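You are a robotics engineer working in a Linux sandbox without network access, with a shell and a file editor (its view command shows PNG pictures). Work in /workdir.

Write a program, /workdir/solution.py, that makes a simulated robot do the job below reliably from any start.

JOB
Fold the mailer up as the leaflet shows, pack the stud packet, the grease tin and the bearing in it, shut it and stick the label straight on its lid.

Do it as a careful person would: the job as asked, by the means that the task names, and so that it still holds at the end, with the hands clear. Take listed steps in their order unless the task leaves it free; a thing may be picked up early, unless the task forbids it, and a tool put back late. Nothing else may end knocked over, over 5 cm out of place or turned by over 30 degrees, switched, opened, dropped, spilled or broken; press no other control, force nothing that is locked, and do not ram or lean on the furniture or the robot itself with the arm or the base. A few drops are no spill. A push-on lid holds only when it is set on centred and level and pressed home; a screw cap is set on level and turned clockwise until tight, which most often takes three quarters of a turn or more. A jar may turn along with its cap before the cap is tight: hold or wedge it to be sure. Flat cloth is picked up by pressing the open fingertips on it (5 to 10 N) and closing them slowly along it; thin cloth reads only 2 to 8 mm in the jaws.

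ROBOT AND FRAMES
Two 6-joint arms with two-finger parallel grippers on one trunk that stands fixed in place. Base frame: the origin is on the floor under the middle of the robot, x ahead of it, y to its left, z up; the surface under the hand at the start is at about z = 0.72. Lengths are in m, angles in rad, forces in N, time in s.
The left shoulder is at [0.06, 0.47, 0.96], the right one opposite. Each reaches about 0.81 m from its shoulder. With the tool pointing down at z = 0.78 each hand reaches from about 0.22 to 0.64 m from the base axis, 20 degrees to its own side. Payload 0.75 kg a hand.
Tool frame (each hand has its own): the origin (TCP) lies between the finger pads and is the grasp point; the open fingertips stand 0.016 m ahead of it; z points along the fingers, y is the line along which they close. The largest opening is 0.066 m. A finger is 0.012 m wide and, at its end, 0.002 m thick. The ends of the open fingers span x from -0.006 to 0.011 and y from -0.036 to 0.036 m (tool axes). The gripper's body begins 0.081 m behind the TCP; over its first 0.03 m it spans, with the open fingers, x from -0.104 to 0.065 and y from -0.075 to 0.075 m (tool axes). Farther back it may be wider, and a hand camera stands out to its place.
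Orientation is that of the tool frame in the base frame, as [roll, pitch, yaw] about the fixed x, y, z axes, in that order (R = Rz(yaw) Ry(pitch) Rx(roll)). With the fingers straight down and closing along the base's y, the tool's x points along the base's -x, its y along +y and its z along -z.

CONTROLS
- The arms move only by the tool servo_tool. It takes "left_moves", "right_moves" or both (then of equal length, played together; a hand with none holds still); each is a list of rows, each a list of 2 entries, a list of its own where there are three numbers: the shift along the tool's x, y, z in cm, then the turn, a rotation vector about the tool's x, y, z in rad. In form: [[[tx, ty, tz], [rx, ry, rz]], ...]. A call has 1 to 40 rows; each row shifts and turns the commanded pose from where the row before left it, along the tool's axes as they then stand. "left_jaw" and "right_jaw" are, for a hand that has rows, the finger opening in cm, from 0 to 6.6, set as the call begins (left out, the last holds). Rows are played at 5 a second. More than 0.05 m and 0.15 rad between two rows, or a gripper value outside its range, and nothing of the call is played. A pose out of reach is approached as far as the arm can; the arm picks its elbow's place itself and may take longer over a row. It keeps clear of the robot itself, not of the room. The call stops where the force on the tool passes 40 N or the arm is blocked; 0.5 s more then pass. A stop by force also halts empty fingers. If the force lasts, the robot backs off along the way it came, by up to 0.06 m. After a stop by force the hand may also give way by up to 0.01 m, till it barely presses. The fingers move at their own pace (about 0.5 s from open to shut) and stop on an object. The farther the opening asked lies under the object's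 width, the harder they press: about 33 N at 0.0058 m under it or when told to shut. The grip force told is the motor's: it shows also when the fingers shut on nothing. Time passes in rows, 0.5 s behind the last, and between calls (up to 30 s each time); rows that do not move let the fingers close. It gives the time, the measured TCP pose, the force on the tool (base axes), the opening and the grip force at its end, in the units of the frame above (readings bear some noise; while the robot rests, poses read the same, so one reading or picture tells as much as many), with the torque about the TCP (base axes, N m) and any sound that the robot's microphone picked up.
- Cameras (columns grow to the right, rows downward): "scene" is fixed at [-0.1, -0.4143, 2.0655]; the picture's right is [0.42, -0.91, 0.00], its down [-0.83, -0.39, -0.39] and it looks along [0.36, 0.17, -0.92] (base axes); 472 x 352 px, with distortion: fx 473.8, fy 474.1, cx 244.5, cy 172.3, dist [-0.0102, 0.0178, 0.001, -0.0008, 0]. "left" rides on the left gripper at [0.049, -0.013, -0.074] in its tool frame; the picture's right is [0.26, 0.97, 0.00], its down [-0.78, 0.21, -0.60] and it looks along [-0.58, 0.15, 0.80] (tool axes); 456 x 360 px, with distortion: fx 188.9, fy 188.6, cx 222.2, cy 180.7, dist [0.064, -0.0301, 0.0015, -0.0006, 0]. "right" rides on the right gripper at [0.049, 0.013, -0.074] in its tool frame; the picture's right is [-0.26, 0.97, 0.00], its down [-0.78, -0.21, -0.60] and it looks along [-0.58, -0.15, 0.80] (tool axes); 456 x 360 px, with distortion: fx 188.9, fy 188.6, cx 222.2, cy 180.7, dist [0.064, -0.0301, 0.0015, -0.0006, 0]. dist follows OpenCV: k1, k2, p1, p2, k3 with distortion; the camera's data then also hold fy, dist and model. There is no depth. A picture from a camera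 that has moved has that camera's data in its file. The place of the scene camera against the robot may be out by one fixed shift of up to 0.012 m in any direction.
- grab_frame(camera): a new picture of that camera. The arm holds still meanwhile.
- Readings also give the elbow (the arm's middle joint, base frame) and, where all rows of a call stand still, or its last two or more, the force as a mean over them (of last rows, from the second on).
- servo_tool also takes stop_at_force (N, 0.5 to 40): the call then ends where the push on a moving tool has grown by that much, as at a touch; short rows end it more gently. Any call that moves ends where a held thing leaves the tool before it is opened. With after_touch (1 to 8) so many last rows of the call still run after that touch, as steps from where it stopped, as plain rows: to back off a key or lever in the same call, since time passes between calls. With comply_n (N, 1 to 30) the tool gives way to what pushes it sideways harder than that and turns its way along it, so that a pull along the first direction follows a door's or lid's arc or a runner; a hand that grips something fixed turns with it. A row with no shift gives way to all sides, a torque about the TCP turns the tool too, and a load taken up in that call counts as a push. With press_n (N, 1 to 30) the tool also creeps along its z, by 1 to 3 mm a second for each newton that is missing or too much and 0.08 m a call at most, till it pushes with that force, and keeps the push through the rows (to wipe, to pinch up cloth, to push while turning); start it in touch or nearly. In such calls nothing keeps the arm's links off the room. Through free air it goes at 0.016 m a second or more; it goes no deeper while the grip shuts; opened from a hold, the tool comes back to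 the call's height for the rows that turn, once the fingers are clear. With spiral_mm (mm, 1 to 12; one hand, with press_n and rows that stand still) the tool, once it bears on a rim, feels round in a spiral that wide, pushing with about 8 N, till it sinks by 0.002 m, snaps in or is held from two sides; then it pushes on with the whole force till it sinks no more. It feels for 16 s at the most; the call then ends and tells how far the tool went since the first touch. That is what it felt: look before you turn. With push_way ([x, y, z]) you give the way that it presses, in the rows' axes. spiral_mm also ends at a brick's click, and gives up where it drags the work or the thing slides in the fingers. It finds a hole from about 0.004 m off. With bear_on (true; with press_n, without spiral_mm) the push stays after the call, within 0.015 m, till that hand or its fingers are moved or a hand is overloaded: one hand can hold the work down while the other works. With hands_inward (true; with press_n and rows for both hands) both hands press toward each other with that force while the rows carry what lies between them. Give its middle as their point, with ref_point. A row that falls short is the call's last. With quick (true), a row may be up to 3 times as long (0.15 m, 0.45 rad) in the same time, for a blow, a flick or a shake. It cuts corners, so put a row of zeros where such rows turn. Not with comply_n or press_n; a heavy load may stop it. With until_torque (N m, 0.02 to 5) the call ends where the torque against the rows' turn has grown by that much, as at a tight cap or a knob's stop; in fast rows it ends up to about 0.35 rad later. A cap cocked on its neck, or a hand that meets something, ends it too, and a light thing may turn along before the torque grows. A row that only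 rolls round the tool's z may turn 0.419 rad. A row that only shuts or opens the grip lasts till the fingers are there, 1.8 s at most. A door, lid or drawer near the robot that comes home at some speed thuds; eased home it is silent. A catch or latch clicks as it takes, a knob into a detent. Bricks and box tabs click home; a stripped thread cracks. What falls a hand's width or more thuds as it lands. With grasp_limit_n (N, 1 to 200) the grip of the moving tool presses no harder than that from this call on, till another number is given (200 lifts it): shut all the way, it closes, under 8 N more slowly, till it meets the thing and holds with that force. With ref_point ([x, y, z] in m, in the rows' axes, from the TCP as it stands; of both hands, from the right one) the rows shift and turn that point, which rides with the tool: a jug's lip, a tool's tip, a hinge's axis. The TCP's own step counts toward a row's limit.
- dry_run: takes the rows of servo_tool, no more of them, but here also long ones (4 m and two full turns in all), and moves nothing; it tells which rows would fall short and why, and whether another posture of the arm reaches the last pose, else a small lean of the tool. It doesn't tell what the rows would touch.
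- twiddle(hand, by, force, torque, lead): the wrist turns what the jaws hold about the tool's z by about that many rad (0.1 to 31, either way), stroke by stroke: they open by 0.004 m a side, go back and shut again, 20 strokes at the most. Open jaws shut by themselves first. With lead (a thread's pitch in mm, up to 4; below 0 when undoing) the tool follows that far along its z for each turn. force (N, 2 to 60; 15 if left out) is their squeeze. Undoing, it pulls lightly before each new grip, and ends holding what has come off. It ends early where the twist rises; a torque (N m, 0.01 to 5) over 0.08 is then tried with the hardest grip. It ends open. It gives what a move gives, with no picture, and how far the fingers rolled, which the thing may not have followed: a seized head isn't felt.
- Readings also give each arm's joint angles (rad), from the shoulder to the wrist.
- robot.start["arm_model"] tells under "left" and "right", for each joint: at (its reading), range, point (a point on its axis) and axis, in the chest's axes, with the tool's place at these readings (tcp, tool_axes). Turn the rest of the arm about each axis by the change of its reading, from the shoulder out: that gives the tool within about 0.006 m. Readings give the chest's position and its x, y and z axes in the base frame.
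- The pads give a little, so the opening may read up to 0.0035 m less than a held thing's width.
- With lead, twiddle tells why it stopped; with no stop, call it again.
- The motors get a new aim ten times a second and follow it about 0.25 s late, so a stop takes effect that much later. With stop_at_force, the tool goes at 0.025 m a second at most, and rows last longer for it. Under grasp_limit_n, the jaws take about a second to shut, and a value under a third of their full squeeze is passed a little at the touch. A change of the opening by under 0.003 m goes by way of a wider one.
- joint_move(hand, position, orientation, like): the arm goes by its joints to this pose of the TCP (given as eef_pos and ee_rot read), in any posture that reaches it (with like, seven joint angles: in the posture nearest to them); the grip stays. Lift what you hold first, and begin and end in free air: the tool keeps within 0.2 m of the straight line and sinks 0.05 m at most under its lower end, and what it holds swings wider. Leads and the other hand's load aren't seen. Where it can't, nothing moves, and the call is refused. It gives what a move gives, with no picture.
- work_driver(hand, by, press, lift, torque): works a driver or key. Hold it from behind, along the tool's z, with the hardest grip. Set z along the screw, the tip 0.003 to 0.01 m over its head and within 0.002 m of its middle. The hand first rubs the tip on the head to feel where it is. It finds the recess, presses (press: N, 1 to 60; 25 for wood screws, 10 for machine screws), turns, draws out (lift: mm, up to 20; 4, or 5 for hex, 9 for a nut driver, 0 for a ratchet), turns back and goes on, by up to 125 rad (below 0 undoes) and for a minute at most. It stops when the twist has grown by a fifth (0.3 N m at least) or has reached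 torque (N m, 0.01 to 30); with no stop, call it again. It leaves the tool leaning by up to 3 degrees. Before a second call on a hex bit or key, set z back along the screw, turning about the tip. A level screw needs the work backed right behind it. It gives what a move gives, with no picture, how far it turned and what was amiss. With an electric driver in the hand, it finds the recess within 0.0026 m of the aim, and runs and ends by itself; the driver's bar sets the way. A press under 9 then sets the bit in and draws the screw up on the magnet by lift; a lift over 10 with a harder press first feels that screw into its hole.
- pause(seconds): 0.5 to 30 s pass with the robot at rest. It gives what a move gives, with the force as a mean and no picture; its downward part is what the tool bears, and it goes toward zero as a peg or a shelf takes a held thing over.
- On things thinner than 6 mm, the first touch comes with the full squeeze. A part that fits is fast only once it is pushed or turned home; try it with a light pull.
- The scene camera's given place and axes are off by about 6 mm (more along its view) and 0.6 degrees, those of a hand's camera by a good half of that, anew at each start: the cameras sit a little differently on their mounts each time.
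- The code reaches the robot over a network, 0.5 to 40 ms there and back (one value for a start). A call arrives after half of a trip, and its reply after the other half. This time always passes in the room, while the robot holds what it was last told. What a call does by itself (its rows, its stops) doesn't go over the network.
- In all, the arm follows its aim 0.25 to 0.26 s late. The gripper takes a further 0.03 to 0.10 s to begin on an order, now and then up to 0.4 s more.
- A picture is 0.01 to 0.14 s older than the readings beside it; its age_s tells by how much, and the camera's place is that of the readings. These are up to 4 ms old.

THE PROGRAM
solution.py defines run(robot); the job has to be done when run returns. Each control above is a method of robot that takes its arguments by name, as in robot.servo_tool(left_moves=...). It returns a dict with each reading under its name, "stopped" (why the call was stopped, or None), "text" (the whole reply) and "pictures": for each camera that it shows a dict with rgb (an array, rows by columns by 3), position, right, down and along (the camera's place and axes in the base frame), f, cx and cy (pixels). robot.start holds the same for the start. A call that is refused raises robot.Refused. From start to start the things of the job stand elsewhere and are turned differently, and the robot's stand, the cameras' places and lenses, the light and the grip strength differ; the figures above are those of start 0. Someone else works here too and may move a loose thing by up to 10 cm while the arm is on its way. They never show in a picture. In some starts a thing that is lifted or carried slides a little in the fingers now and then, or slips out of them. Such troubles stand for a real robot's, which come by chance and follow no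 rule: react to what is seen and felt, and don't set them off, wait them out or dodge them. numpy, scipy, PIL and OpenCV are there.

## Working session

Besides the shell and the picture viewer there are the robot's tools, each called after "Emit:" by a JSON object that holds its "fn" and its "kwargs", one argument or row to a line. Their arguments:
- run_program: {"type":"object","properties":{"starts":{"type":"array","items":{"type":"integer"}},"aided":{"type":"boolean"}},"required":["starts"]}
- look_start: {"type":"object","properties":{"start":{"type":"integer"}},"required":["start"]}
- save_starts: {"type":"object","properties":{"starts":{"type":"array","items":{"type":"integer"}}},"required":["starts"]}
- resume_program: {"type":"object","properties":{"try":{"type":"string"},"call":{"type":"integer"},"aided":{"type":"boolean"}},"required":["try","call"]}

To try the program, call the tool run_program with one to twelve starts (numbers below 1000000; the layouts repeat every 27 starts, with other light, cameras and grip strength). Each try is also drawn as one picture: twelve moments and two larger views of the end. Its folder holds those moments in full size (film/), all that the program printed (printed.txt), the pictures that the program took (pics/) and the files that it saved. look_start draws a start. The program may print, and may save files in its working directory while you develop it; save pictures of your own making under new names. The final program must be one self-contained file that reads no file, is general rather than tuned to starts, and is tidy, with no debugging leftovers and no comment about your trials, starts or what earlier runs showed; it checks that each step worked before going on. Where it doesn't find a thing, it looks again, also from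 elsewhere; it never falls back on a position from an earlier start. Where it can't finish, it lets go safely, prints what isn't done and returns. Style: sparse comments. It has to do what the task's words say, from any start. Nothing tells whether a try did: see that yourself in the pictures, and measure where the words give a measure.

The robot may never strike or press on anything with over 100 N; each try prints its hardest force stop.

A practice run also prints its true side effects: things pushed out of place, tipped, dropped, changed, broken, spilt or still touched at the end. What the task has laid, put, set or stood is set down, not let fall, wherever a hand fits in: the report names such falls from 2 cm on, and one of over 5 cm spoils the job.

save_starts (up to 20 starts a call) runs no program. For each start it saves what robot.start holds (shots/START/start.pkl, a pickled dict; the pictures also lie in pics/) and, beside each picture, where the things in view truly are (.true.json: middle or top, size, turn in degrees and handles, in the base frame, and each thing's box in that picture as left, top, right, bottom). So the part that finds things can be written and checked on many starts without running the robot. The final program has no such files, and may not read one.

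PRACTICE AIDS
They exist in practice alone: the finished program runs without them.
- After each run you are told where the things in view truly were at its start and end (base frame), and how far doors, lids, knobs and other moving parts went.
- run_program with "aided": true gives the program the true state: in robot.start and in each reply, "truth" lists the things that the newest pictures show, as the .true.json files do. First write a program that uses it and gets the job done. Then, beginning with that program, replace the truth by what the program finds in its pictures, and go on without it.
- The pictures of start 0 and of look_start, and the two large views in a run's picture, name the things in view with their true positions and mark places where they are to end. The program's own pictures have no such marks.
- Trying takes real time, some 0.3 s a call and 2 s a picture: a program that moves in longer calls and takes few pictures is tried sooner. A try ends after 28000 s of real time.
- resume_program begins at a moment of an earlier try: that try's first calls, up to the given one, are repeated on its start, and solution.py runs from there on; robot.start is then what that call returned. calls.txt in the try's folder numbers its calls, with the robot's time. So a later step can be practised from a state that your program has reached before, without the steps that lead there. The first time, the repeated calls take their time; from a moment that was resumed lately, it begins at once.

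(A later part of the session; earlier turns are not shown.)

```bash
cd /workdir; cat src/e_pack.py src/f_label.py
```

```text
from d_fold import *

WIDTHS = {"grease tin": 45, "bearing": 42, "stud packet": 36}
THING_VIEWS = [(270, 70, 205), (430, 70, 205), (430, 250, 205), (270, 250, 205), (480, 380, 190), (350, 160, 190), (250, 350, 190),
               (430, -100, 205), (270, -100, 205), (235, 160, 190), (235, 10, 190), (480, 160, 170), (350, 300, 170)]
PARKING = [(582, y) for y in range(240, 401, 8)]
RELAYS = {"left": [(x, y) for x in (470, 400) for y in (270, 200)], "right": [(x, y) for x in (330, 400) for y in (10, 80)]}
# Where each thing is set down in the mailer, in the left hand's axes, and the v at which it passes the rim.
BERTHS = {"grease tin": (-22, -2, -20), "bearing": (-10, -23, -20), "stud packet": (29, -2, -11)}
UPRIGHT = (0, 8, 270)


def bounds(x, y):
    """Points on the wall and on the part of the table that is someone else's; both lie beyond a thing at x, y."""
    wall, line = max(WALL_X, x + 28), max(350, y + 50 if x < 520 else 0)
    blocks = ([wall], range(-300, 481, 15), 260), (range(500, 650, 15), [480], 260), (range(200, 490, 12), np.arange(line, 440, 12), 60)
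    return np.vstack([grid(xs, ys, z).reshape(-1, 3) for xs, ys, top in blocks for z in range(15, top, 20)])


def footprint(name):
    if name == "stud packet":
        return grid(np.linspace(-35, 35, 11), np.linspace(-18, 18, 6), 14).reshape(-1, 3)
    return np.array([(*(radius * heading(angle)), 14) for radius in (8, 15, 22) for angle in range(0, 360, 15)])


class Packer(Folder):
    def neighbours(self, name):
        return np.vstack([carry(flat(*self.things[other]), footprint(other)) for other in WIDTHS if other != name])

    def obstacles(self, name):
        card = np.vstack([carry(a, panel.points) for a, panel in zip(self.mailer.frames(), PANELS.values())])
        return np.vstack([STAND, bounds(*self.things[name][:2]), card[card[:, 2] > 10], self.neighbours(name)])

    def stances(self, arm, point, leans, obstacles, z=5, opening=66):
        """Poses of the hand round a point on the table, each with the cost of its being cramped and its lean."""
        away = bearing(point - arm.points[1, :2])
        for spin in away + np.arange(-140, 141, 10):
            for lean in leans:
                pose = full((*point, z, *(lean * heading(spin)), spin))
                if arm.overreach(pose) < 0:
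                    room = min(clearance(backed(pose, by), obstacles, opening) for by in (0, 40))
                    if room > 0:
                        yield 4 * max(12 - room, 0), lean, pose

    def feasible(self, arm, path, obstacles, opening=66):
        try:
            return all(q[4] > 0.19 and clearance(pose, obstacles, opening) > 0 for pose, q in self.plan({arm: poses(path)}, 30)[arm][2:])
        except Failed:
            return False

    def choose_grasp(self, name, leans, arms):
        x, y, yaw = self.things[name]
        obstacles, options = self.obstacles(name), []
        for arm in arms:
            for cost, lean, pose in self.stances(arm, (x, y), leans, obstacles):
                askew = abs(wrap(pose[5] - yaw, 180)) * (name == "stud packet")
                if askew < 28:
                    options.append((cost + askew + abs(lean - leans[0]) + ((pose[5] - arm.aim[5]) / 35) ** 2 + 80 * (arm is self.right), arm, lean, pose))
        for _, arm, lean, pose in sorted(options, key=lambda option: option[0]):
            if self.feasible(arm, self.route(arm, backed(pose, 90)) + [pose], obstacles):
                return arm, lean, pose
        return None

    def rake(self, name):
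        """Draw a thing that can't be grasped toward the open table under the shut fingertips."""
        way = unit((400, 0.7 * self.things[name][1] - 30) - self.things[name][:2])
        point, obstacles = self.things[name][:2] + 8 * way, self.obstacles(name)
        options = [(cost + lean, arm, pose, easing) for arm in self.arms for easing in (0.3, 0.2, 0)
                   for cost, lean, pose in self.stances(arm, point, range(0, 60, 4), obstacles, 16, 0)]
        for _, arm, pose, easing in sorted(options, key=lambda option: option[0]):
            end = shifted(pose, *(65 * way), 0, *(-easing * pose[3:5]))
            if self.feasible(arm, self.route(arm, raised(end, 60)) + [raised(pose, 15), pose, end], obstacles, 0):
                self.travel(arm, raised(end, 60), 0)
                self.move({arm: [raised(pose, 15), pose, pushing(pose, 0, 0, -8), pushing(end, *(3 * way), -8), end, raised(end, 60)]}, 6)
                self.things[name] = self.things[name] + (*(65 * way), 0)
                return
        raise Failed(f"the {name} can't be reached")

    def holding(self, arm, name):
        return -8 < arm.opening - WIDTHS[name] < 4

    def close_in(self, arm, name, grasp):
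        """Bring the open fingers down round a thing, looking on the way. Tells whether it has stayed in its place."""
        self.travel(arm, backed(grasp, 90))
        for distance in (24, 0, 0):
            before, seen = self.things[name], name in self.glance(arm)
            grasp = np.r_[self.things[name][:2], grasp[2:]]
            if not seen or np.abs(wrap(self.things[name] - before)).max() > 9 or not self.feasible(arm, grasp, STAND):
                self.move({arm: backed(arm.aim, max(85 - arm.aim[2], 0))}, 15)
                if not seen:
                    self.find_things(name)
                return False
            self.move({arm: backed(grasp, distance)}, 15)
        return True

    def pick(self, name, leans, arms):
        """Grasp a thing. Tells the hand and its lean."""
        for _ in range(7):
            choice = self.choose_grasp(name, leans, arms)
            if not choice:
                self.rake(name)
                continue
            arm, lean, grasp = choice
            if self.close_in(arm, name, grasp):
                self.grip(arm, 0)
                if not self.holding(arm, name):
                    raise Failed(f"the {name} isn't in the fingers")
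                return arm, lean
        raise Failed(f"the {name} isn't where it was seen")

    def bear(self, arm, name, path):
        """Carry a thing along a path. On trouble go back the same way, down to where it was taken up if it is still held."""
        path = [arm.aim] + path
        try:
            self.move({arm: path[1:]}, 17)
            if not self.holding(arm, name):
                raise Failed(f"the {name} has slipped out")
        except Failed:
            reached = np.argmin([np.linalg.norm((pose - arm.aim)[:3]) for pose in path])
            self.move({arm: path[not self.holding(arm, name):max(reached, 2)][::-1]}, 17)
            raise

    def find_things(self, *names):
        self.survey(names, THING_VIEWS, (-300, 450))

    def glance(self, arm):
        shot, = self.shoot(arm)
        return [name for name in WIDTHS if self.notice_again(shot, name)]

    def strays(self):
        """The things that lie in the way, those nearest to the parking spots first."""
        names = [name for name in WIDTHS if self.things[name][0] < 570 or self.things[name][1] < 230]
        return sorted(names, key=lambda name: np.linalg.norm(PARKING - self.things[name][:2], axis=1).min())

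    def park(self, name):
        arm, lean = self.pick(name, (0, -15, -30, 12, 22, 30, 38, 45), self.arms)
        obstacles, start, options = self.obstacles(name), raised(arm.aim, 25), []
        for spot in PARKING + RELAYS[arm.name]:
            for cost, _, pose in self.stances(arm, spot, [lean], obstacles):
                cost += abs(pose[5] - start[5]) / 15 + max(lean - abs(pose[5] + 20) / 2, 0) - spot[1] * (spot in PARKING)
                if cdist(carry(flat(*pose[[0, 1, 5]]), footprint(name)), self.neighbours(name)).min() > 9:
                    options.append((cost + abs(wrap(pose[5] - 30, 180)) / 3 * (name == "stud packet"), pose))
        for _, pose in sorted(options, key=lambda option: option[0]):
            gate = np.minimum(pose[:2], (520, 270))
            path = [start, np.r_[gate, raised(pose, 25)[2:]], raised(pose, 25), raised(pose, 1)]
            away = [backed(pose, 90), (gate[0], pose[1], 125, 0, 0, pose[5])]
            if self.feasible(arm, path + away, obstacles):
                self.bear(arm, name, path)
                self.grip(arm, 66)
                self.things[name] = pose[[0, 1, 5]]
                self.move({arm: away})
                if name not in self.glance(arm):
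                    self.find_things(name)
                return
        raise Failed(f"there is no room to put the {name} aside")

    def clear_table(self):
        self.find_things(*WIDTHS)
        for _ in range(12):
            if not self.strays():
                return
            try:
                self.park(self.strays()[0])
            except Failed:
                self.recover()
                self.find_things(*WIDTHS)
        raise Failed("there is no room to fold the mailer")

    def berth(self, name):
        """Where a thing lies in the mailer, in the left hand's axes, or None if it lies outside."""
        u, v = relative(self.mailer.place, self.things[name][:2])[:2]
        return (-u, v) if abs(u) < 80 and abs(v) < 50 else None

    def put_in(self, name):
        """Set a thing down in the mailer, clear of the others and of where the wings and the tuck will come down."""
        def way_in(u, v):
            return [(170, -42, 90, 0, 28, 270), (u, -42, 90, 0, 28, 270), (u, entry - 3, 88, 0, 30, 270), (u, entry, 52, 0, 28, 270),
                    (u, min(v, entry + 4), 32, 0, 18, 270), (u, v, 10, *UPRIGHT)]

        left, (u, v, entry) = self.left, BERTHS[name]
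        self.retire(self.right)
        if self.berth(name):
            self.go(left, way_in(*np.clip(self.berth(name), (-36, -24), (36, 6))), 16, WIDTHS[name] + 14)
            self.grip(left, 0)
            self.go(left, [(u, v, 14, *UPRIGHT), (u, v, 10, *UPRIGHT)], 8)
        else:
            self.pick(name, (-8, 0, -15, 8), [left])
            lifted = raised(left.aim, 25)
            clear = np.r_[max(lifted[0] - 30, 340), min(lifted[1], self.mailer.place[1] + 230), lifted[2:]]
            way = [(225, 60, 30, 0, 0, 250), (190, -30, 30, *UPRIGHT)] + way_in(u, v)
            self.bear(left, name, [lifted, clear] + [placed(self.mailer.place, mirrored(pose)) for pose in way])
            self.wait(0.5)
        if name == "bearing":
            self.go(left, (-22, -19, 12, *UPRIGHT))
            u, v = -22, -19
        self.grip(left, WIDTHS[name] + 6)
        if name == "grease tin":
            self.go(left, [(u, v, 28, *UPRIGHT), (u, -32, 28, *UPRIGHT)], 10)
            self.go(left, [(u, -32, 10, *UPRIGHT), (u, 7, 10, 0, 14, 270), (u, -10, 12, *UPRIGHT)], 8, 24)
        self.go(left, [(u, min(v, -5), 24, *UPRIGHT)] + way_in(u, v)[-2:0:-1], 15)

    def packed(self, name):
        left = self.left
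        self.go(left, [(np.clip(-relative(self.mailer.place, left.aim)[0], 0, 200), -50, 110, 0, 25, 270), (0, -50, 110, 0, 25, 270)], jaw=66)
        shot, = self.shoot(left)
        self.go(left, (170, -50, 140, 0, 20, 270))
        self.look()
        score, place = spot(shot, name, (-66, 66), (-36, 36), flat(*self.mailer.place) @ frame(19 * Z))
        if score < 0.65:
            return False
        self.things[name] = placed(self.mailer.place, (*place[:2], 0, 0, 0, place[2]))[[0, 1, 5]]
        u, v = self.berth(name)
        return {"grease tin": u < -12 and v > 18, "bearing": u < -11}.get(name, True)

    def pack(self):
        for name in WIDTHS:
            self.attempt(f"the {name} isn't packed", lambda: self.put_in(name), lambda: self.packed(name), 6)
from e_pack import *

LABEL_VIEWS = [(270, -400, 260), (270, -500, 260), (350, -330, 230), (350, -560, 230), (230, -450, 220)]
LABEL_U, LABEL_V, LID_Z = 20, -1, 62
LABEL_JAW = 18
FEEDER = np.vstack([grid(range(0, 61, 2), range(-14, 10, 2), z).reshape(-1, 3) for z in (0, -4, -8)])


def label_pinch(v, lean, tilt, yaw):
    """A pinch from the side on the label's free corner, with the hand tilted and turned toward the feeder."""
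    square = full((16, v, 1, -lean, 0, 90))
    return swung(swung(square, square[:3], pose_frame(square)[:3, 1], tilt), square[:3], Z, yaw)


class Labeller(Bench):
    def find_label(self):
        self.survey(["label"], LABEL_VIEWS, (-680, -200))

    def measure_label(self):
        """The height of the label on the feeder, with its place seen from close above."""
        for _ in range(4):
            before = self.things["label"]
            self.travel(self.right, placed(before, (0, -10, 150, 0, 0, 90)))
            shot, = self.shoot(self.right)
            if not self.notice_again(shot, "label"):
                self.find_label()
                continue
            self.things["label"], height, share = fit_label(shot, self.things["label"], frame(HEIGHTS["label"] * Z))
            if share > 0.6 and np.abs(self.things["label"] - before).max() < 20:
                return HEIGHTS["label"] + height
        raise Failed("the label wasn't seen clearly")

    def label_grasp(self, height):
        """The figures of a pinch that fits between the feeder and the robot's stand."""
        place, options = self.things["label"], []
        stand = carry(inverse(flat(*place)), STAND) - height * Z
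        points = np.r_[FEEDER, stand[np.abs(stand).max(1) < 200]]
        for lean, tilt, yaw in product(range(30, 51, 5), range(0, 30, 5), range(0, 40, 5)):
            room, v = max((min(6, *(clearance(shifted(label_pinch(v, lean, tilt, yaw), u), points, LABEL_JAW) for u in (0, 10))), v) for v in (-28, -30, -32))
            if room > 0 and tilt + yaw < 50:
                options.append((room + min(room, 2) + lean / 4.5 - tilt / 15 - yaw / 12, v, lean, tilt, yaw))
        for _, *figures in sorted(options, reverse=True):
            if self.admits(self.right, [placed(place, shifted(label_pinch(*figures), 10, 0, height + z)) for z in range(46, -5, -5)]):
                return figures
        raise Failed("the label can't be reached")

    def peel(self):
        """Take the label off the feeder. Tells the hand's pose against the label when that slopes by 20 degrees."""
        right, height = self.right, self.measure_label()
        (v, lean, tilt, yaw), place = self.label_grasp(height), self.things["label"]
        pinch = raised(label_pinch(v, lean, tilt, yaw), height)
        self.go(right, [shifted(pinch, 10, 5, 70), shifted(pinch, 10, 0, 16)], 12, LABEL_JAW, place=place)
        self.settle(right, 1.5)
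        self.go(right, shifted(pinch, 10), 4, place=place)
        self.settle(right, 1)
        self.go(right, pinch, 3, place=place)
        self.grip(right, 0)
        self.go(right, raised(pinch, 15), 2, place=place)
        self.go(right, [shifted(pinch, 0, 8, 40), shifted(label_pinch(v, 50, tilt, yaw), 0, 10, height + 80)], 3.5, place=place)
        return label_pinch(v, 70, tilt + yaw, 0)

    def draw_near(self):
        """Draw the shut mailer toward the robot by its back, to where the label can be laid at any angle."""
        behind = full((0, 60, 45, 0, 0, 270))
        self.go(self.left, [shifted(behind, 60, 8, 50), shifted(behind, 0, 8, 30), shifted(behind, 0, 8)], jaw=66)
        self.mailer.place = np.r_[NEAR_STATION[0], self.mailer.place[1], NEAR_STATION[2]]
        self.go(self.left, behind, 8)
        self.go(self.left, [shifted(behind, 0, 8), shifted(behind, 0, 8, 60)])
        self.look()

    def label_on(self, plane):
        """The place of the peeled label on a plane in the mailer's axes, by the left camera."""
        shot, = self.shoot(self.left)
        plane = flat(*self.mailer.place) @ plane
        score, place = spot(shot, "peeled label", (-30, 30), (-30, 30), plane)
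        return fit_label(shot, place, plane)[0] if score > 0.5 else None

    def lay_label(self):
        left, right = self.arms
        laying = shifted(self.peel(), LABEL_U - 1, LABEL_V, LID_Z - 1)
        self.go(right, shifted(laying, 170, 0, 110), 15)
        self.work({right: [raised(laying, 60), raised(laying, 24)], left: (60, 0, 130, -6, 0, 180)}, 12)
        self.settle(right, 1)
        error = self.label_on(frame((LABEL_U, LABEL_V, LID_Z + 15), turn(-V * np.radians(24))))
        if error is None:
            raise Failed("the label isn't in the fingers")
        laying = swung(shifted(laying, 2 - error[0], -error[1]), (LABEL_U, LABEL_V, 0), Z, -error[2])
        self.go(right, raised(laying, 20), 4)
        pin = full((18 - LABEL_U, LABEL_V, LID_Z, -25, 0, 180))
        self.go(right, raised(laying, 8), 2)
        self.go(left, raised(pin, 30), jaw=0)
        self.go(left, [pin, pushing(pin, 0, 0, -5)], 4)
        self.go(right, raised(laying, 11), jaw=8)
        self.go(right, shifted(laying, 25, 0, 11), 2)
        self.go(right, [shifted(laying, 50, 0, 40), shifted(laying, 150, 0, 90)])
        self.go(left, raised(pin, 15), 5)

    def press_label(self):
        for u in (-17, 0, 17):
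            dab = full((-LABEL_U - u, LABEL_V, LID_Z, -12, 0, 180))
            for opening in (0, 32, 62):
                self.go(self.left, raised(dab, 14), jaw=opening)
                self.go(self.left, [dab] + [pushing(dab, 0, 0, -8)] * 5 + [dab, raised(dab, 14)], 5)

    def label_error(self):
        self.travel(self.left, placed(self.mailer.place, mirrored((10, 0, 140, -12, 0, 180))))
        return self.label_on(frame((LABEL_U, LABEL_V, LID_Z)))

    def label(self):
        self.draw_near()
        self.achieve("the label isn't on the lid", self.lay_label, lambda: self.label_error() is not None)
        self.press_label()
        error = self.label_error()
        if error is None or np.any(np.abs(error) > (10, 10, 5)):
            raise Failed("the label isn't straight on the lid")
```

```bash
cd /workdir; cat src/b_sight.py; cat dev1.py mk.sh full.sh build.sh outs.sh
```

```text
from a_core import *


def unit(vectors):
    return vectors / (np.linalg.norm(vectors, axis=-1, keepdims=True) + 1e-9)


def grid(xs, ys, z=0):
    x, y = np.meshgrid(xs, ys, indexing="ij")
    return np.dstack([x, y, np.full(x.shape, z)]).astype(float)


class Shot:
    """A picture, scaled so that the table reads (1, 1, 1), with the joint readings it was taken at."""

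    def __init__(self, picture, arm=None):
        self.rgb = picture["rgb"].astype(np.float32)
        self.focal = np.array([picture["f"], picture.get("fy", picture["f"])])
        self.centre = np.array([picture["cx"], picture["cy"]])
        self.dist = np.array(picture.get("dist", np.zeros(5)), float)
        self.arm = arm
        self.given = camera_frame(picture)
        if arm:
            self.q = arm.solve(self.given @ inverse(arm.mount), arm.q, 0 * SPREAD)[0]
        table = self.rgb[self.cover([grid(np.linspace(200, 630, 9), np.linspace(-550, 450, 19))]) > 0]
        table = table[table[:, 0] > 1.04 * table[:, 2]]
        self.rgb /= np.median(table[table[:, 0] > 0.65 * np.percentile(table[:, 0], 95)], 0) if len(table) > 500 else (160, 150, 125)
        card, other = card_or_other(self.rgb)[1:]
        self.card = card.astype(np.float32) - other

    def camera(self, errors=None):
        if not self.arm:
            return self.given
        errors = self.arm.errors if errors is None else errors
        return self.arm.tool(self.q, errors) @ nudge(errors[13:]) @ self.arm.mount

    def project(self, points, camera=None):
        x, y, z = np.moveaxis(carry(inverse(self.camera() if camera is None else camera), points), -1, 0)
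        x, y = x / np.maximum(z, 1), y / np.maximum(z, 1)
        k1, k2, p1, p2, k3 = self.dist
        r = np.minimum(x * x + y * y, 2.7)
        k = 1 + r * (k1 + r * (k2 + r * k3)) + 2 * np.clip(p1 * y + p2 * x, -0.1, 0.1)
        return np.stack([x * k + p2 * r, y * k + p1 * r], -1) * self.focal + self.centre

    def cover(self, bodies, camera=None):
        """The pixels that these convex bodies cover."""
        camera = self.camera() if camera is None else camera
        mask = np.zeros(self.rgb.shape[:2], np.float32)
        for body in bodies:
            pixels = self.project(body.reshape(-1, 3), camera)
            cv2.fillConvexPoly(mask, cv2.convexHull(np.int32(8 * pixels)), 1, shift=3)
        return mask

    def edges(self, pixels, normals, width, classify):
        """Search along each normal for the edge that classify(colours) = (level, inside, outside) describes."""
        steps = np.arange(-width - 5, width + 5.1, 0.5)
        level, inside, outside = classify(sample(self.rgb, pixels[:, None] + normals[:, None] * steps[:, None]))
        slope = gaussian_filter1d(level, 1.5, axis=1, order=1)
        fits = (np.roll(inside, 5, 1) | np.roll(inside, 10, 1)) & np.roll(outside, -5, 1) & (np.abs(steps) <= width)
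        rows, best = np.arange(len(pixels)), np.argmax(slope * fits, 1).clip(1)
        before, peak, after = (slope[rows, best + k] for k in (-1, 0, 1))
        found = fits[rows, best] & (peak > 0.015) & (peak >= before) & (peak >= after)
        offset = steps[best] + found * (before - after) / 4 / np.minimum(before - 2 * peak + after, -1e-9)
        return found, pixels + normals * offset[:, None]


def sample(image, pixels):
    rows = np.float32(pixels.reshape(len(pixels), -1, 2).clip(-9, 9999))
    return cv2.remap(image, rows, None, cv2.INTER_LINEAR).reshape(pixels.shape[:-1] + image.shape[2:])


def card_or_other(colours):
    red, blue = colours[..., 0], colours[..., 2]
    return red, blue > 1.9 * red + 0.05, (blue < 1.5 * red) & (red > 0.5)


def outline_points(corners, step):
    """Points along an outline and the way that it runs at each."""
    points, ways = [], []
    for a, b in zip(corners, np.roll(corners, -1, 0)):
        length = np.linalg.norm(b - a)
        count = int(length / step)
        points += [a + (b - a) * (k + 0.5) / count for k in range(count)]
        ways += [(b - a) / length] * count
    return np.array(points), np.array(ways)


class Panel:
    """A convex piece of the blank; its first two corners lie on its hinge."""

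    def __init__(self, parent, corners, flip=(1, 1)):
        self.parent = parent
        self.corners = np.c_[np.array(corners) * flip, np.full(len(corners), 1.5)]
        self.axis = unit(self.corners[1] - self.corners[0]) * np.prod(flip)
        self.body = np.r_[self.corners - 1.5 * Z, self.corners + 1.5 * Z]
        self.points, self.ways = outline_points(self.corners, 5)


def blank():
    def strip(near, far, half, far_half):
        return [(near, half), (near, -half), (far, -far_half), (far, far_half)]

    ear = [(85, 110), (85, 55), (131, 55), (131, 94), (107.4, 107.5)]
    wing = [(77, 204), (77, 114), (90, 116.8), (102.8, 125), (116.5, 139.2), (128, 156), (128, 185.6)]
    tuck = [(71.6, 212.7), (71.5, 247.4), (65.7, 259), (53.3, 265)]
    panels = {
        "base": Panel(None, strip(-88.2, 88.2, 51.5, 51.5)),
        "front": Panel("base", [(-85, 51.5), (85, 51.5), (85, 111.5), (-85, 111.5)], (1, -1)),
        "back": Panel("base", [(-85, 51.5), (85, 51.5), (85, 112.4), (-85, 112.4)]),
        "lid": Panel("back", [(-77, 112.4), (77, 112.4), (77, 212.7), (-77, 212.7)]),
        "tuck": Panel("lid", [(-71.6, 212.7)] + tuck + [(-u, v) for u, v in tuck[:0:-1]]),
    }
    for side in (1, -1):
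        panels["front ear", side] = Panel("front", ear, (side, -1))
        panels["back ear", side] = Panel("back", ear, (side, 1))
        panels["wing", side] = Panel("lid", wing, (side, 1))
        panels["outer", side] = Panel("base", strip(88.2, 149.3, 52.3, 52.3), (side, 1))
        panels["top", side] = Panel(("outer", side), strip(149.3, 156.1, 48.4, 48.1), (side, 1))
        panels["inner", side] = Panel(("top", side), strip(156.1, 215, 48.1, 45), (side, 1))
    return panels


PANELS = blank()


class Mailer:
    """Where the mailer lies and how far each hinge is folded."""

    def __init__(self, place):
        self.place = np.array(place, float)
        self.folds = dict.fromkeys(PANELS, 0.0)
        self.fixed = set()

    def fix(self, folds):
        self.folds.update(folds)
        self.fixed |= set(folds)

    def lifted(self, name):
        return dict(zip(PANELS, self.bodies()))[name][:, 2].max() > 9.5

    def frames(self, place=None, folds=()):
        folds = {**self.folds, **dict(folds)}
        frames = {None: flat(*(self.place if place is None else place))}
        for name, panel in PANELS.items():
            frames[name] = frames[panel.parent] @ swing(panel.corners[0], panel.axis, folds[name])
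        return np.array([frames[name] for name in PANELS])

    def bodies(self, folds=()):
        return [carry(a, panel.body) for a, panel in zip(self.frames(folds=folds), PANELS.values())]

    def locate(self, shots):
        """Find the flat blank anywhere on the table, with some slack for each picture."""
        step, rim, best = 8, 40, -np.inf
        table = grid(range(-100, 800, step), range(-700, 500, step))
        maps = [sample(shot.card, shot.project(table)) for shot in shots]
        for yaw in range(-180, 180, 6):
            shape = np.zeros((2 * rim + 1,) * 2, np.float32)
            for panel in PANELS.values():
                cv2.fillConvexPoly(shape, np.int32(carry(flat(0, 0, yaw), panel.corners)[:, 1::-1] / step + rim + 0.5), 1)
            shape = 2 * shape - cv2.dilate(shape, np.ones((13, 13)))
            scores = [cv2.filter2D(seen, -1, shape, borderType=cv2.BORDER_CONSTANT) for seen in maps]
            scores = sum(cv2.dilate(score, np.ones((9, 9))) + score / 10 for score in scores)
            if scores.max() > best:
                best, self.place = scores.max(), table.reshape(-1, 3)[scores.argmax()] + yaw * Z

    def hunt(self, shots, span, angle, step=8):
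        """Try places all round and take the one at which the most card is seen."""
        inner = [carry(a, panel.points[::5] * 0.85 + panel.corners.mean(0) * 0.15) for a, panel in zip(self.frames((0, 0, 0)), PANELS.values())]
        shifts = grid(*[np.arange(-span, span + 1, step)] * 2).reshape(-1, 1, 3)
        best = -np.inf
        x, y, middle = self.place
        for yaw in middle + np.arange(-angle, angle + 1, step / 2):
            points = carry(flat(x, y, yaw), np.vstack(inner)) + shifts
            scores = sum(sample(shot.card, shot.project(points)).sum(1) for shot in shots) - np.abs(shifts).sum((1, 2)) / 100
            if scores.max() > best:
                best, self.place = scores.max(), shifts[scores.argmax(), 0] + (x, y, yaw)

    def gauge(self, shots, options):
        """Of these sets of hinge angles, take the one that suits the card in the pictures best."""
        def score(folds):
            bodies = self.bodies(folds)
            return sum((shot.card * shot.cover(bodies)).sum() for shot in shots) - sum(abs(folds[name] - self.folds[name]) for name in folds)
        self.folds.update(max(options, key=score))

    def outline(self, shot, camera, width):
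        """The silhouette as (panel, point, pixel at which it is seen, normal), and how much of it was missed."""
        mask, parts = shot.cover(self.bodies(), camera), []
        for index, (a, panel) in enumerate(zip(self.frames(), PANELS.values())):
            eye = inverse(a) @ camera
            pixels = shot.project(panel.points, eye)
            normals = unit(shot.project(panel.points + panel.ways, eye) - pixels)[:, ::-1] * (1, -1)
            normals *= np.sign(((pixels - shot.project(panel.points * 0.9 + panel.corners.mean(0) * 0.1, eye)) * normals).sum(1))[:, None]
            points = panel.points + 1.5 * Z * np.sign(((shot.project(panel.points + Z, eye) - pixels) * normals).sum(1))[:, None]
            parts.append((np.full(len(points), index), points, shot.project(points, eye), normals))
        panels, points, pixels, normals = map(np.concatenate, zip(*parts))
        free = (sample(mask, pixels + 2.5 * normals) + sample(mask, pixels + 5 * normals)) == 0
        found, seen = shot.edges(pixels, normals, width, card_or_other)
        missed = free & ~found & (sample(shot.card, pixels + 5 * normals) * sample(shot.card, pixels - 5 * normals) > 0.5)
        return [part[free & found] for part in (panels, points, seen, normals)], missed.sum()

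    def fit(self, shots, names):
        """Refine the place and the hinges named. Tells the share of the silhouette that agrees."""
        guess = state = np.r_[self.place, [self.folds[name] for name in names]]
        spread = np.r_[20, 20, 10, [10] * len(names)]
        cameras = [shot.camera() for shot in shots]

        def misfit(state):
            frames = self.frames(state[:3], zip(names, state[3:]))
            return np.concatenate([offsets(shot, camera, frames, seen) for shot, camera, (seen, _) in zip(shots, cameras, outlines)])

        for width in (14, 9, 5, 3):
            outlines = [self.outline(shot, camera, width) for shot, camera in zip(shots, cameras)]
            state = least_squares(lambda s: np.r_[softened(misfit(s), width / 4), 3 * (s - guess) / spread], state, max_nfev=8).x
            self.place = state[:3]
            self.folds.update(zip(names, state[3:]))
        misses = np.abs(misfit(state))
        return np.sum(misses < 2) / (len(misses) + sum(missed for _, missed in outlines) + 10)

    def sighting(self, shot, widths):
        """Where the camera stood against the mailer and a weight for it, or None where the outline doesn't fit."""
        first, frames, change = shot.camera(), self.frames(), np.zeros(6)
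        spread = np.repeat([30, 0.1], 3)
        for width in widths:
            seen, missed = self.outline(shot, first @ nudge(change), width)
            fit = least_squares(lambda c: np.r_[softened(offsets(shot, first @ nudge(c), frames, seen), max(0.4, width / 6)), c / spread], change, x_scale=spread, max_nfev=15)
            change = fit.x
        camera = first @ nudge(change)
        good = np.sum(np.abs(offsets(shot, camera, frames, seen)) < 1)
        if good < max(60, 0.75 * (len(seen[0]) + missed)):
            return None
        doubt = np.linalg.inv(fit.jac.T @ fit.jac) + np.diag(np.repeat([0.3, 0.001], 3) ** 2)
        return inverse(flat(*self.place)) @ camera, np.linalg.cholesky(np.linalg.inv(doubt)).T


def offsets(shot, camera, frames, outline):
    panels, points, seen, normals = outline
    world = np.einsum("nij,nj->ni", frames[panels, :3, :3], points) + frames[panels, :3, 3]
    return ((shot.project(world, camera) - seen) * normals).sum(1)


def softened(misses, scale):
    return np.sign(misses) * scale * np.sqrt(np.log1p((misses / scale) ** 2))


def green(colours):
    over_red, under_blue = np.moveaxis(np.diff(colours), -1, 0)
    return (over_red > np.minimum(0.03 + colours[..., 0] / 4, 0.12)) & (over_red > under_blue)


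def orange(colours):
    return colours[..., 0] > 1.6 * colours[..., 2] + 0.08


def white(colours):
    red, blue = colours[..., 0], colours[..., 2]
    return cv2.morphologyEx(np.uint8((blue > 1.08 * red) & (blue < 1.5 * red) & (blue > 0.62)), cv2.MORPH_CLOSE, np.ones((5, 5)))


def slate(colours):
    red, blue = colours[..., 0], colours[..., 2]
    return (blue > 1.2 * red) & (blue < 2.2 * red) & (red < 0.62 * cv2.dilate(red, np.ones((45, 45))))


def grooves(colours):
    return cv2.morphologyEx(np.log(colours.sum(-1) + 0.2), cv2.MORPH_BLACKHAT, np.ones((5, 5))) > 0.13


def patch(u, v, half_u, half_v):
    return (np.abs(u) < half_u) & (np.abs(v) < half_v)


def ring(u, v, inner, outer):
    return (np.hypot(u, v) >= inner) & (np.hypot(u, v) < outer)


# How each thing looks from above: a feature, where it shows and where it doesn't.
LOOKS = {
    "grease tin": lambda u, v: [(green, ring(u, v, 0, 22.5), ring(u, v, 23, 29))],
    "bearing": lambda u, v: [(grooves, ring(u, v, 11, 14), ring(u, v, 15.5, 19))],
    "stud packet": lambda u, v: [(orange, patch(u, v - 13.5, 35, 4.5), patch(u, v - 13.5, 42, 11)), (white, patch(u, v + 4, 32, 10), patch(u, v - 30, 32, 8))],
    "label": lambda u, v: [(white, patch(u, v, 25, 37.5), patch(u, v + 34, 34, 12)), (slate, patch(u, v - 35, 50, 43), patch(u, v - 12, 25, 25))],
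    "peeled label": lambda u, v: [(white, patch(u, v, 25, 37.5), patch(u, v, 36, 52))],
}
YAWS = {"stud packet": range(0, 360, 4), "label": range(-270, 90, 6), "peeled label": range(-30, 31, 3)}


def spot(shot, name, xs, ys, plane):
    """How well the thing shows within these bounds on a plane, from 0 to 1, and its (x, y, yaw)."""
    step, rim = 1.5, 64
    points = grid(*[np.arange(low - rim * step, high + rim * step, step) for low, high in (xs, ys)])
    colours = sample(shot.rgb, shot.project(carry(plane, points)))
    around = grid(*[step * np.arange(-rim, rim + 1)] * 2)
    features = {feature: np.float32(feature(colours)) for feature, *_ in LOOKS[name](0, 0)}
    best = -1, None
    for yaw in YAWS.get(name, [0]):
        scores = 1
        for feature, shows, hides in LOOKS[name](around[..., :2] @ heading(yaw), around[..., :2] @ heading(yaw + 90)):
            shows, hides = (shows & ~hides, hides) if shows.sum() > hides.sum() and not (hides & ~shows).any() else (shows, hides & ~shows)
            match = cv2.filter2D(features[feature], -1, np.float32(shows / shows.sum() - hides / hides.sum()))
            scores = scores * match[rim:-rim, rim:-rim].clip(0) ** (1 / len(features))
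        if scores.max() > best[0]:
            best = scores.max(), np.r_[points[rim:-rim, rim:-rim].reshape(-1, 3)[scores.argmax(), :2], yaw]
    return best


def fit_label(shot, place, plane):
    """The label's place and height over a plane by its outline, and the share of that outline which was seen."""
    camera = inverse(plane) @ shot.camera()
    points, ways = outline_points(np.array([(-25, -37.5, 0), (25, -37.5, 0), (25, 37.5, 0), (-25, 37.5, 0)]), 2.5)

    def pixels(state, points):
        return shot.project(carry(flat(*state[:3]), points) + state[3] * Z, camera)

    def classify(colours):
        blue = colours[..., 2]
        return -blue - colours[..., 0] / 2, (blue > 0.6) & (blue > 1.05 * colours[..., 0]), blue > 0.25

    state = guess = np.r_[place, 0]
    for width in (10, 6, 3, 2):
        at = pixels(state, points)
        normals = unit(pixels(state, points + ways) - at)[:, ::-1] * (-1, 1)
        found, seen = shot.edges(at, normals, width, classify)
        fit = least_squares(lambda s: np.r_[((pixels(s, points) - seen) * normals)[found].sum(1), (s - guess) / 20], state, loss="cauchy", f_scale=width / 6)
        state = fit.x
    return state[:3], state[3], np.sum(np.abs(fit.fun[:-4]) < 0.7) / len(points)


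def stand_edge(shots):
    """The x at which the front edge of the robot's own stand is seen."""
    def classify(colours):
        red, blue = colours[..., 0], colours[..., 2]
        return -np.log(red + blue + 0.1), (blue > 1.1 * red) & (blue < 1.7 * red), blue < 0.5

    points, xs = grid([STAND_X], np.arange(-330, 331, 10), STAND_Z)[0], [STAND_X]
    for shot in shots:
        if 40 < shot.camera()[0, 3] - STAND_X < 2.2 * (shot.camera()[2, 3] - STAND_Z):
            at = shot.project(points)
            normals = unit(shot.project(points + V) - at)[:, ::-1] * (-1, 1)
            found, seen = shot.edges(at, normals, 16, classify)
            xs += list(STAND_X + ((seen - at) * normals).sum(1)[found] / ((shot.project(points + U) - at) * normals).sum(1)[found])
    return np.median(xs)
"""dev harness: logging, truth comparison and checkpoints around the real classes"""
import sys,pickle,re,os,glob,json,traceback,time,importlib,copy; sys.path.insert(0,'/workdir/src')
TOP=sorted(glob.glob('/workdir/src/[a-z]_*.py'))[-1].split('/')[-1][:-3]
globals().update(vars(importlib.import_module(TOP))|{'__name__':'dev1'})
import copy
np.set_printoptions(suppress=True,precision=1,linewidth=200)
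def f(v,d=0): return '('+' '.join(f'{x:z.{d}f}' for x in v)+')'
NAMES={'front':'front wall','back':'back wall','lid':'lid','tuck':'tuck flap'}
for s_,w_ in ((1,'right'),(-1,'left')):
    for k_,n_ in (('front ear','front ear'),('back ear','back ear'),('wing','lid wing'),('outer','outer wall'),('top','wall top'),('inner','inner wall')): NAMES[k_,s_]=w_+' '+n_
short=lambda n:''.join(w[0] for w in n.split())
Base=globals().get('Job',Folder)
class Tap:
    def __init__(s,robot): s.r=robot; s.start=robot.start; s.Refused=robot.Refused; s.n=0; s.T={}; s.new={}; s.note(robot.start)
    def note(s,r): s.new={t['name']:t for t in r.get('truth',[])}; s.T.update(s.new); [t.update(n=s.n) for t in s.new.values()]
    def __getattr__(s,k):
        def call(**a):
            s.n+=1; r=getattr(s.r,k)(**a); s.note(r); return r
        return call
class Dev(Base):
    G=np.zeros(2); cheat=False
    def __init__(s,robot):
        sys.stdout=open('out.txt','w',buffering=1); s.log=open('log.txt','w',buffering=1); s.shown={}; tap=Tap(robot)
        if robot.start['time']<.5: super().__init__(tap)
        s.robot=tap
    def save(s,name):
        d={k:v for k,v in vars(s).items() if k not in ('robot','log','reply','last')}
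        for sh,*_ in s.sightings: sh.rgb=sh.card=None
        print('ck',s.robot.n,name,file=s.log)
        pickle.dump((d,s.robot.n,s.robot.T),open(f'ck_{s.robot.n:04d}_{name}.pkl','wb'))
    def load(s,run,call):
        d,s.robot.n,T=pickle.load(open(glob.glob(f'/workdir/runs/{run}*/ck_{call:04d}_*.pkl')[0],'rb')); vars(s).update(d); s.reply=s.robot.start; s.robot.T={**T,**s.robot.T}; s.shown={}
    def say(s,*a): print(*a); print(*a,file=s.log)
    def true(s,n):
        t=s.robot.T.get(n); return np.r_[np.array(t['centre'][:2])*1000+s.G,t['yaw']] if t else np.full(3,np.nan)
    def changes(s):
        o=[]
        if 'mailer' in s.robot.new:
            d=relative(s.mailer.place,np.r_[s.true('mailer')[:2],0,0,0,s.true('mailer')[2]])[[0,1,5]]; d[2]=wrap(d[2]); t=s.robot.T['mailer']['tilt']; o.append('M'+f(d)+(f't{t}' if t else ''))
        for n,t in sorted(s.robot.new.items()):
            if 'now' in t and n.startswith('mailer') and abs(t['now']-s.shown.get(n,0))>1.5: s.shown[n]=t['now']; o.append(short(n[7:])+f"={t['now']:.0f}")
        for n in WIDTHS:
            if (t:=s.robot.new.get(n)) and np.abs(np.subtract(p:=(*np.array(t['centre'])*1000,t['yaw']/2,t['tilt']),s.shown.get(n,0))).max()>3: s.shown[n]=p; o.append(n[:2]+f((*p[:2],p[2]-720,t['yaw']))+(f"t{t['tilt']}" if t['tilt'] else ''))
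        return ' '.join(o)
    def call(s,control,**k):
        r=super().call(control,**k); B=s.mailer.place
        print(f"#{s.robot.n}",*[f"{a.name[0].upper()}{f(relative(B,a.aim)[:3])} e{f((relative(B,a.pose())-relative(B,a.aim))[:3])} F{f(a.force@flat(*B)[:3,:3])}"+(f" o{a.opening:.0f}" if .5<a.opening<65 else '') for a in s.arms if a.name+'_moves' in k],s.changes(),r.get('heard') or '',file=s.log)
        if r['stopped'] or 'short' in r['text']: s.say(f'  !#{s.robot.n}',(r['stopped'] or r['text'][r['text'].find('short')-60:])[:150])
        return r
    def adjust(s,sg):
        r=super().adjust(sg); n=len(sg)*6; print('  adjust',len(sg),'rms',round(float(np.sqrt(np.mean(r[:n]**2))),2),'prior',round(float(np.sqrt(np.mean(r[n:]**2))),2),s.changes(),file=s.log); return r
    def calibrate(s,*a):
        super().calibrate(*a); s.G=np.nan_to_num(s.G+(s.mailer.place-s.true('mailer'))[:2]); s.say('cal',f(s.mailer.place,1),'gauge',f(s.G,1))
    def shoot(s,*a):
        r=super().shoot(*a); s.last=getattr(s,'last',[])[-5:]+r; return r
    def dump(s,kind,n,*extra):
        S=[copy.copy(x) for x in s.last[-n:]]
        for x in S: x.given=x.camera(); x.arm=None; x.rgb=np.float16(x.rgb); x.card=np.int8(x.card)
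        pickle.dump((S,s.robot.T,set(s.robot.new),s.G,*extra),open(f'{kind}_{s.robot.n:04d}.pkl','wb'))
    def look(s,*h,**k):
        before=copy.deepcopy(s.mailer); m=s.mailer; SH.clear(); n0=s.robot.n
        try: r=super().look(*h,**k)
        except Failed:
            if not s.cheat: raise
            r=s.last
        finally:
            s.dump('look',len(k.get('arms') or s.arms)*(1+len(k.get('views',()))),before,h); T={n:t['now'] if (t:=s.robot.T.get('mailer '+w)) and t['n']>n0+1 else np.nan for n,w in NAMES.items()}; old=getattr(s,'told',dict.fromkeys(T,0)); s.told={n:m.folds[n] if np.isnan(T[n]) else T[n] for n in T}
            s.say(f'look#{s.robot.n} t{s.reply["time"]:.0f}',f(SH,2),f(m.place),'e'+f(wrap(m.place-s.true('mailer'))),*[f'{short(NAMES[n])} {s.told[n]:.0f}'+'?'*int(np.isnan(T[n]))+(f'/{m.folds[n]:.0f}' if abs(T[n]-m.folds[n])>3 else '') for n in T if n in h or abs(T[n]-m.folds[n])>7 or abs(s.told[n]-old[n])>4])
        if s.cheat:
            m.folds.update({n:a for n,a in T.items() if abs(a-m.folds[n])>4})
            if np.abs(wrap(m.place-s.true('mailer'))).max()>3: m.place=s.true('mailer')
        s.save('look'); return r
    def notice(s,shot,name,*a):
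        r=super().notice(shot,name,*a)
        if r:
            e=wrap(s.things[name]-s.true(name))[:3 if name in YAWS else 2]; print('notice',name,f(s.things[name]),f(e),f(SC[-1:],2),file=s.log)
            if np.abs(e).max()>15: s.say('  notice',name,f(s.things[name]),'e',f(e))
        return r
    def peek(s): s.robot.grab_frame(camera='right')
    def glance(s,arm):
        r=super().glance(arm)
        if arm.aim[2]<50: s.dump('low',1,s.things,arm.aim)
        return r
    def close_in(s,arm,n,g):
        r=super().close_in(arm,n,g)
        if not r: s.say(f'  again#{s.robot.n}',n,f(s.things[n]))
        return r
    def rel(s,n):
        t=s.robot.T.get(n)
        return n[:2]+f(relative(s.true('mailer'),np.r_[s.true(n)[:2],t['centre'][2]*1000-720,0,0,t['yaw']])[[0,1,2,5]])+(f"t{t['tilt']}" if t['tilt'] else '') if t else ''
    def packed(s,n):
        r=super().packed(n); s.say('  packed',n,r,*[s.rel(k) for k in WIDTHS]); return r
    def label_on(s,p):
        r=super().label_on(p); s.dump('label',1,p,s.mailer); s.say(f'label#{s.robot.n}',r,s.rel('label'),s.robot.T.get('label',{}).get('foot_top_z','')); return r
    def park(s,n):
        super().park(n); s.say(f'  parked#{s.robot.n}',n,f(s.things[n])); s.save('park')
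    def recover(s):
        e=sys.exc_info()[1]; s.say(f'RECOVER#{s.robot.n}',repr(e)[:150],[x.name+':'+str(x.lineno) for x in traceback.extract_tb(e.__traceback__) if x.name not in ('go','work','move','achieve','<lambda>')] if e else ''); super().recover()
SH=[]; Mailer.fixed=frozenset()
def _spy(cls,name,fn):
    old=getattr(cls,name)
    def new(*a,**k): r=old(*a,**k); fn(r); return r
    setattr(cls,name,new)
_spy(Mailer,'fit',SH.append)
import c_bench; SC=[]; _spy(c_bench,'spot',lambda r:SC.append(r[0]))
def guarded(fn):
    def run(robot):
        g=Dev(robot)
        try: fn(g)
        except Exception as e: g.say('EXC',repr(e),[(x.name,x.lineno) for x in traceback.extract_tb(e.__traceback__)][1:])
    return run
#!/bin/bash
printf "import sys; sys.path.insert(0,'/workdir')\nfrom dev1 import *\n@guarded\ndef run(g):\n    $1\n" > /workdir/solution.py
#!/bin/bash
/workdir/mk.sh "g.prepare(); g.fold(); g.pack(); g.shut(); g.label(); g.look(); g.say('DONE')"
#!/bin/bash
cd /workdir && python3 - <<'P'
import glob,re
parts=[re.sub(r'^from \w_\w+ import \*\n| *self.peek\(.*\n','',open(f).read()).strip('\n') for f in sorted(glob.glob('src/[a-z]_*.py'))]
open('solution.py','w').write('\n\n\n'.join(parts)+'\n')
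P
wc -l solution.py
#!/bin/bash
# outs.sh [starts...]: out.txt of the newest run
n=${R:-$(ls /workdir/runs | tail -1 | cut -d_ -f1)}
for d in $([ -z "$1" ] && ls -dv /workdir/runs/${n}_* || for s in "$@"; do echo /workdir/runs/${n}_start$s; done); do echo "== $(basename $d)"; grep -E "${G:-.}" $d/out.txt | tail -${N:-99} | cut -c1-${W:-200}; done
```

```bash
cd /workdir; cat dry.py; cat fake.py | head -60; cat lg.sh sd.sh ed.py; df -h /workdir | tail -1
```

```text
from fake import *
for st in map(int,sys.argv[2:]) if sys.argv[2:] else range(27):
    g=Fake(st); t=time.time()
    try:
        g.prepare()
        if sys.argv[1]=='all': g.fold()
        else: g.mailer.folds.update(back=87,front=87,tuck=64)
        g.pack(); g.shut(); g.label(); g.both(raised(WATCH, 50))
    except (SystemExit,Failed) as e: print('EXC',e)
    print(st,*g.notes,round(time.time()-t)); g.report()
"""ideal robot for dry runs: reach, joint rates, room clearance, swept volume"""
import sys; sys.path.insert(0,'/workdir')
from dev1 import *
import off,lay
ROOMP=np.vstack([grid([STAND_X],np.arange(-600,601,10),z).reshape(-1,3) for z in (53,73,93,113)])
WALLP=np.vstack([grid([655],np.arange(-600,601,20),z).reshape(-1,3) for z in range(0,300,20)])
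NEIGH=np.vstack([grid(range(230,491,10),range(350,500,10),z).reshape(-1,3) for z in (15,30,45)])
LEAF=np.vstack([carry(flat(*p),[(u,-72*(1-z/287),z) for u in range(-210,211,15) for z in range(10,288,15)]) for p in ((564,-476,-80),(520,-549,-88))])
import e_pack; e_pack.spot=lambda *a:(1,np.zeros(3))
def upper(pose,pts):
    local=carry(inverse(pose_frame(pose)),pts)[:,None].repeat(4,1); local[...,1]=np.abs(local[...,1]); H=HAND
    return np.maximum(H[:,0]-local,local-H[:,1]).max(-1).min()
def card(m): return np.vstack([carry(a,p.points*k+(1-k)*p.corners.mean(0)) for a,p in zip(m.frames(),PANELS.values()) for k in (1,.6)])
HP=np.vstack([np.array(list(product(*[np.linspace(a,b,5) for a,b in zip(*box)])))*(1,s,1) for box in [*HAND,np.array([(-12,0,-97),(25,20,-40)]),np.array([(-5,0,-40),(8,5,0)])] for s in (1,-1)])
class Fake(Base):
    def __init__(s,st):
        class R: start=off.start(st); Refused=KeyError
        super().__init__(R); s.T=lay.truth(st); s.rows=0; s.trace=[]; s.n=0; s.pics=0; s.notes=[]
    def call(s,control,**k):
        s.n+=1; s.clicks+=1; s.rows+=2.5+max(len(k.get(h+'_moves',[])) for h in ('left','right'))+5*k.get('seconds',0)
        for a in s.arms:
            a.q=a.aim_q
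            if a.name+'_jaw' in k: a.opening={5:59.5,0:38}.get(k[a.name+'_jaw'],10*k[a.name+'_jaw'])
        s.reply={'stopped':None,'text':''}; return s.reply
    def move(s,paths,pace=30,jaws=None,**k):
        who='/'.join(x.name for x in traceback.extract_stack()[1:-1] if x.name not in ('go','work','both','achieve','step','<lambda>','grip','shoot','attempt','in_place','fold'))
        for a,j in (jaws or {}).items(): a.jaw=j
        if paths:
            try: pl=s.plan({a:poses(p) for a,p in paths.items()},pace)
            except Failed as e: print('FAIL',who,e); raise
            for a,rows in pl.items():
                q0=a.aim_q
                C=card(s.mailer); o=s.other(a)
                for i,(p,q) in enumerate(rows): s.trace.append((who,a.name,p,q,np.abs(q-q0).max(),getattr(a,'jaw',66),upper(p,C),clearance(p,carry(pose_frame(pl[o][i][0] if o in pl else o.aim),HP),getattr(a,'jaw',66)))); q0=q
        return super().move(paths,pace,jaws,**k)
    def shoot(s,*a): s.pics+=len(a); return [None]
    def look(s,*h,**k):
        m=s.mailer; m.hunt=m.gauge=lambda *a:None; m.fit=lambda *a:1
        m.folds.update({n:10 for n in h if not m.folds[n]}); m.lifted=lambda n:m.folds[n]>0
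        return super().look(*h,**k)
    def calibrate(s,place,lift):
        for v in VIEWS: s.both(raised(v,lift),place=place)
        if lift: s.mailer.place=lay.xy(s.T['mailer'])
    def notice(s,shot,name,xs,ys):
        if name not in s.things: s.things[name]=lay.xy(s.T[name])
        return True
    def measure_label(s): s.travel(s.right, placed(s.things['label'], (0, -10, 150, 0, 0, 90))); return 75
    def peek(s,*a): pass
    def admits(s,a,p): return True
    def label_grasp(s,h):
        r=super().label_grasp(h); s.notes.append('L'+f(r)); return r
    def label_on(s,p): return np.zeros(3)
    def recover(s): traceback.print_exc(limit=0); raise SystemExit
    def packed(s,n): super().packed(n); return True
    def pick(s,n,l,a): r=super().pick(n,l,a); s.notes.append(n[:2]+r[0].name[0]+f((r[1],r[0].aim[5]))); return r
    def park(s,n): super().park(n); s.notes.append('>'+f(s.things[n][1:]))
    def report(s):
        W={}
        for who,h,p,q,d,j,c,o in s.trace: W.setdefault((who,h),[]).append((clearance(p,STAND,j),clearance(p,WALLP,j),clearance(p,NEIGH,j),np.degrees(q[4]),175-np.degrees(np.abs(q[[3,5]]).max()),-np.degrees(d),np.degrees(q[2]),c,o,clearance(p,LEAF,j),70-np.degrees(q[1])))
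        for k,v in W.items():
#!/bin/bash
# lg.sh RUN_START first last
awk -v a=$2 -v b=$3 '{ if (match($0,/^#[0-9]+/)) n=substr($0,2,RLENGTH-1)+0; if (n>=a && n<=b) print }' /workdir/runs/$1/log.txt | cut -c1-${W:-170}
#!/bin/bash
# sd.sh RUN_start 'regex of first line' lines : compact log from the first match on
grep -A400 -m${M:-1} -E "$2" /workdir/runs/$1/log.txt | grep -v "^ck\|^notice\|(-*1[89][0-9] -*[0-9]* 1[05]0)\|120 -70 170" | sed -E 's/ (gr|be|st)\([^)]*\)(t[0-9]+)?//g; s/ t[0-9]+ \([0-9. ]*\)//; s/ M\(-?[01] -?[01] -?[01]\)//' | cut -c1-${W:-120} | head -$3
def sub(p,*pairs):
    s=open(p).read()
    for a,b in pairs:
        assert a in s,(p,a); s=s.replace(a,b)
    open(p,'w').write(s)
def cut(p,a,b,new):
    s=open(p).read(); i=s.index(a); j=s.index(b,i+1) if b else len(s); open(p,'w').write(s[:i]+new+s[j:])
/dev/vda        252G  6.3G   75G   8% /
```

```bash
cd /workdir; cat solution.py; timeout 500 python3 dry.py no 11 2>&1 | tail -50
```

```text
import sys; sys.path.insert(0,'/workdir')
from dev1 import *
@guarded
def run(g):
    g.load('076_start1',655); g.label(); g.look(); g.say('DONE')
11 bel(0 3) >(400 -148) stl(0 -183) >(336 -144) grl(22 -144) >(272 -61) grl(-15 -121) bel(-15 -118) stl(-15 -144) L(-32 45 5 0) 12
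('prepare/calibrate', 'right') (65 72 281 25 31 -18 61 48 47 -15 24)
('pack/put_in/bear', 'left') (27 8 45 29 44 -11 60 -4 153 197 14)
('shut/crease_lid', 'left') (102 23 88 49 85 -7 53 -8 83 206 10)
('shut/lower_lid', 'left') (98 49 84 26 19 -17 69 -11 56 204 19)
time 401.4 calls 163 pics 46
```

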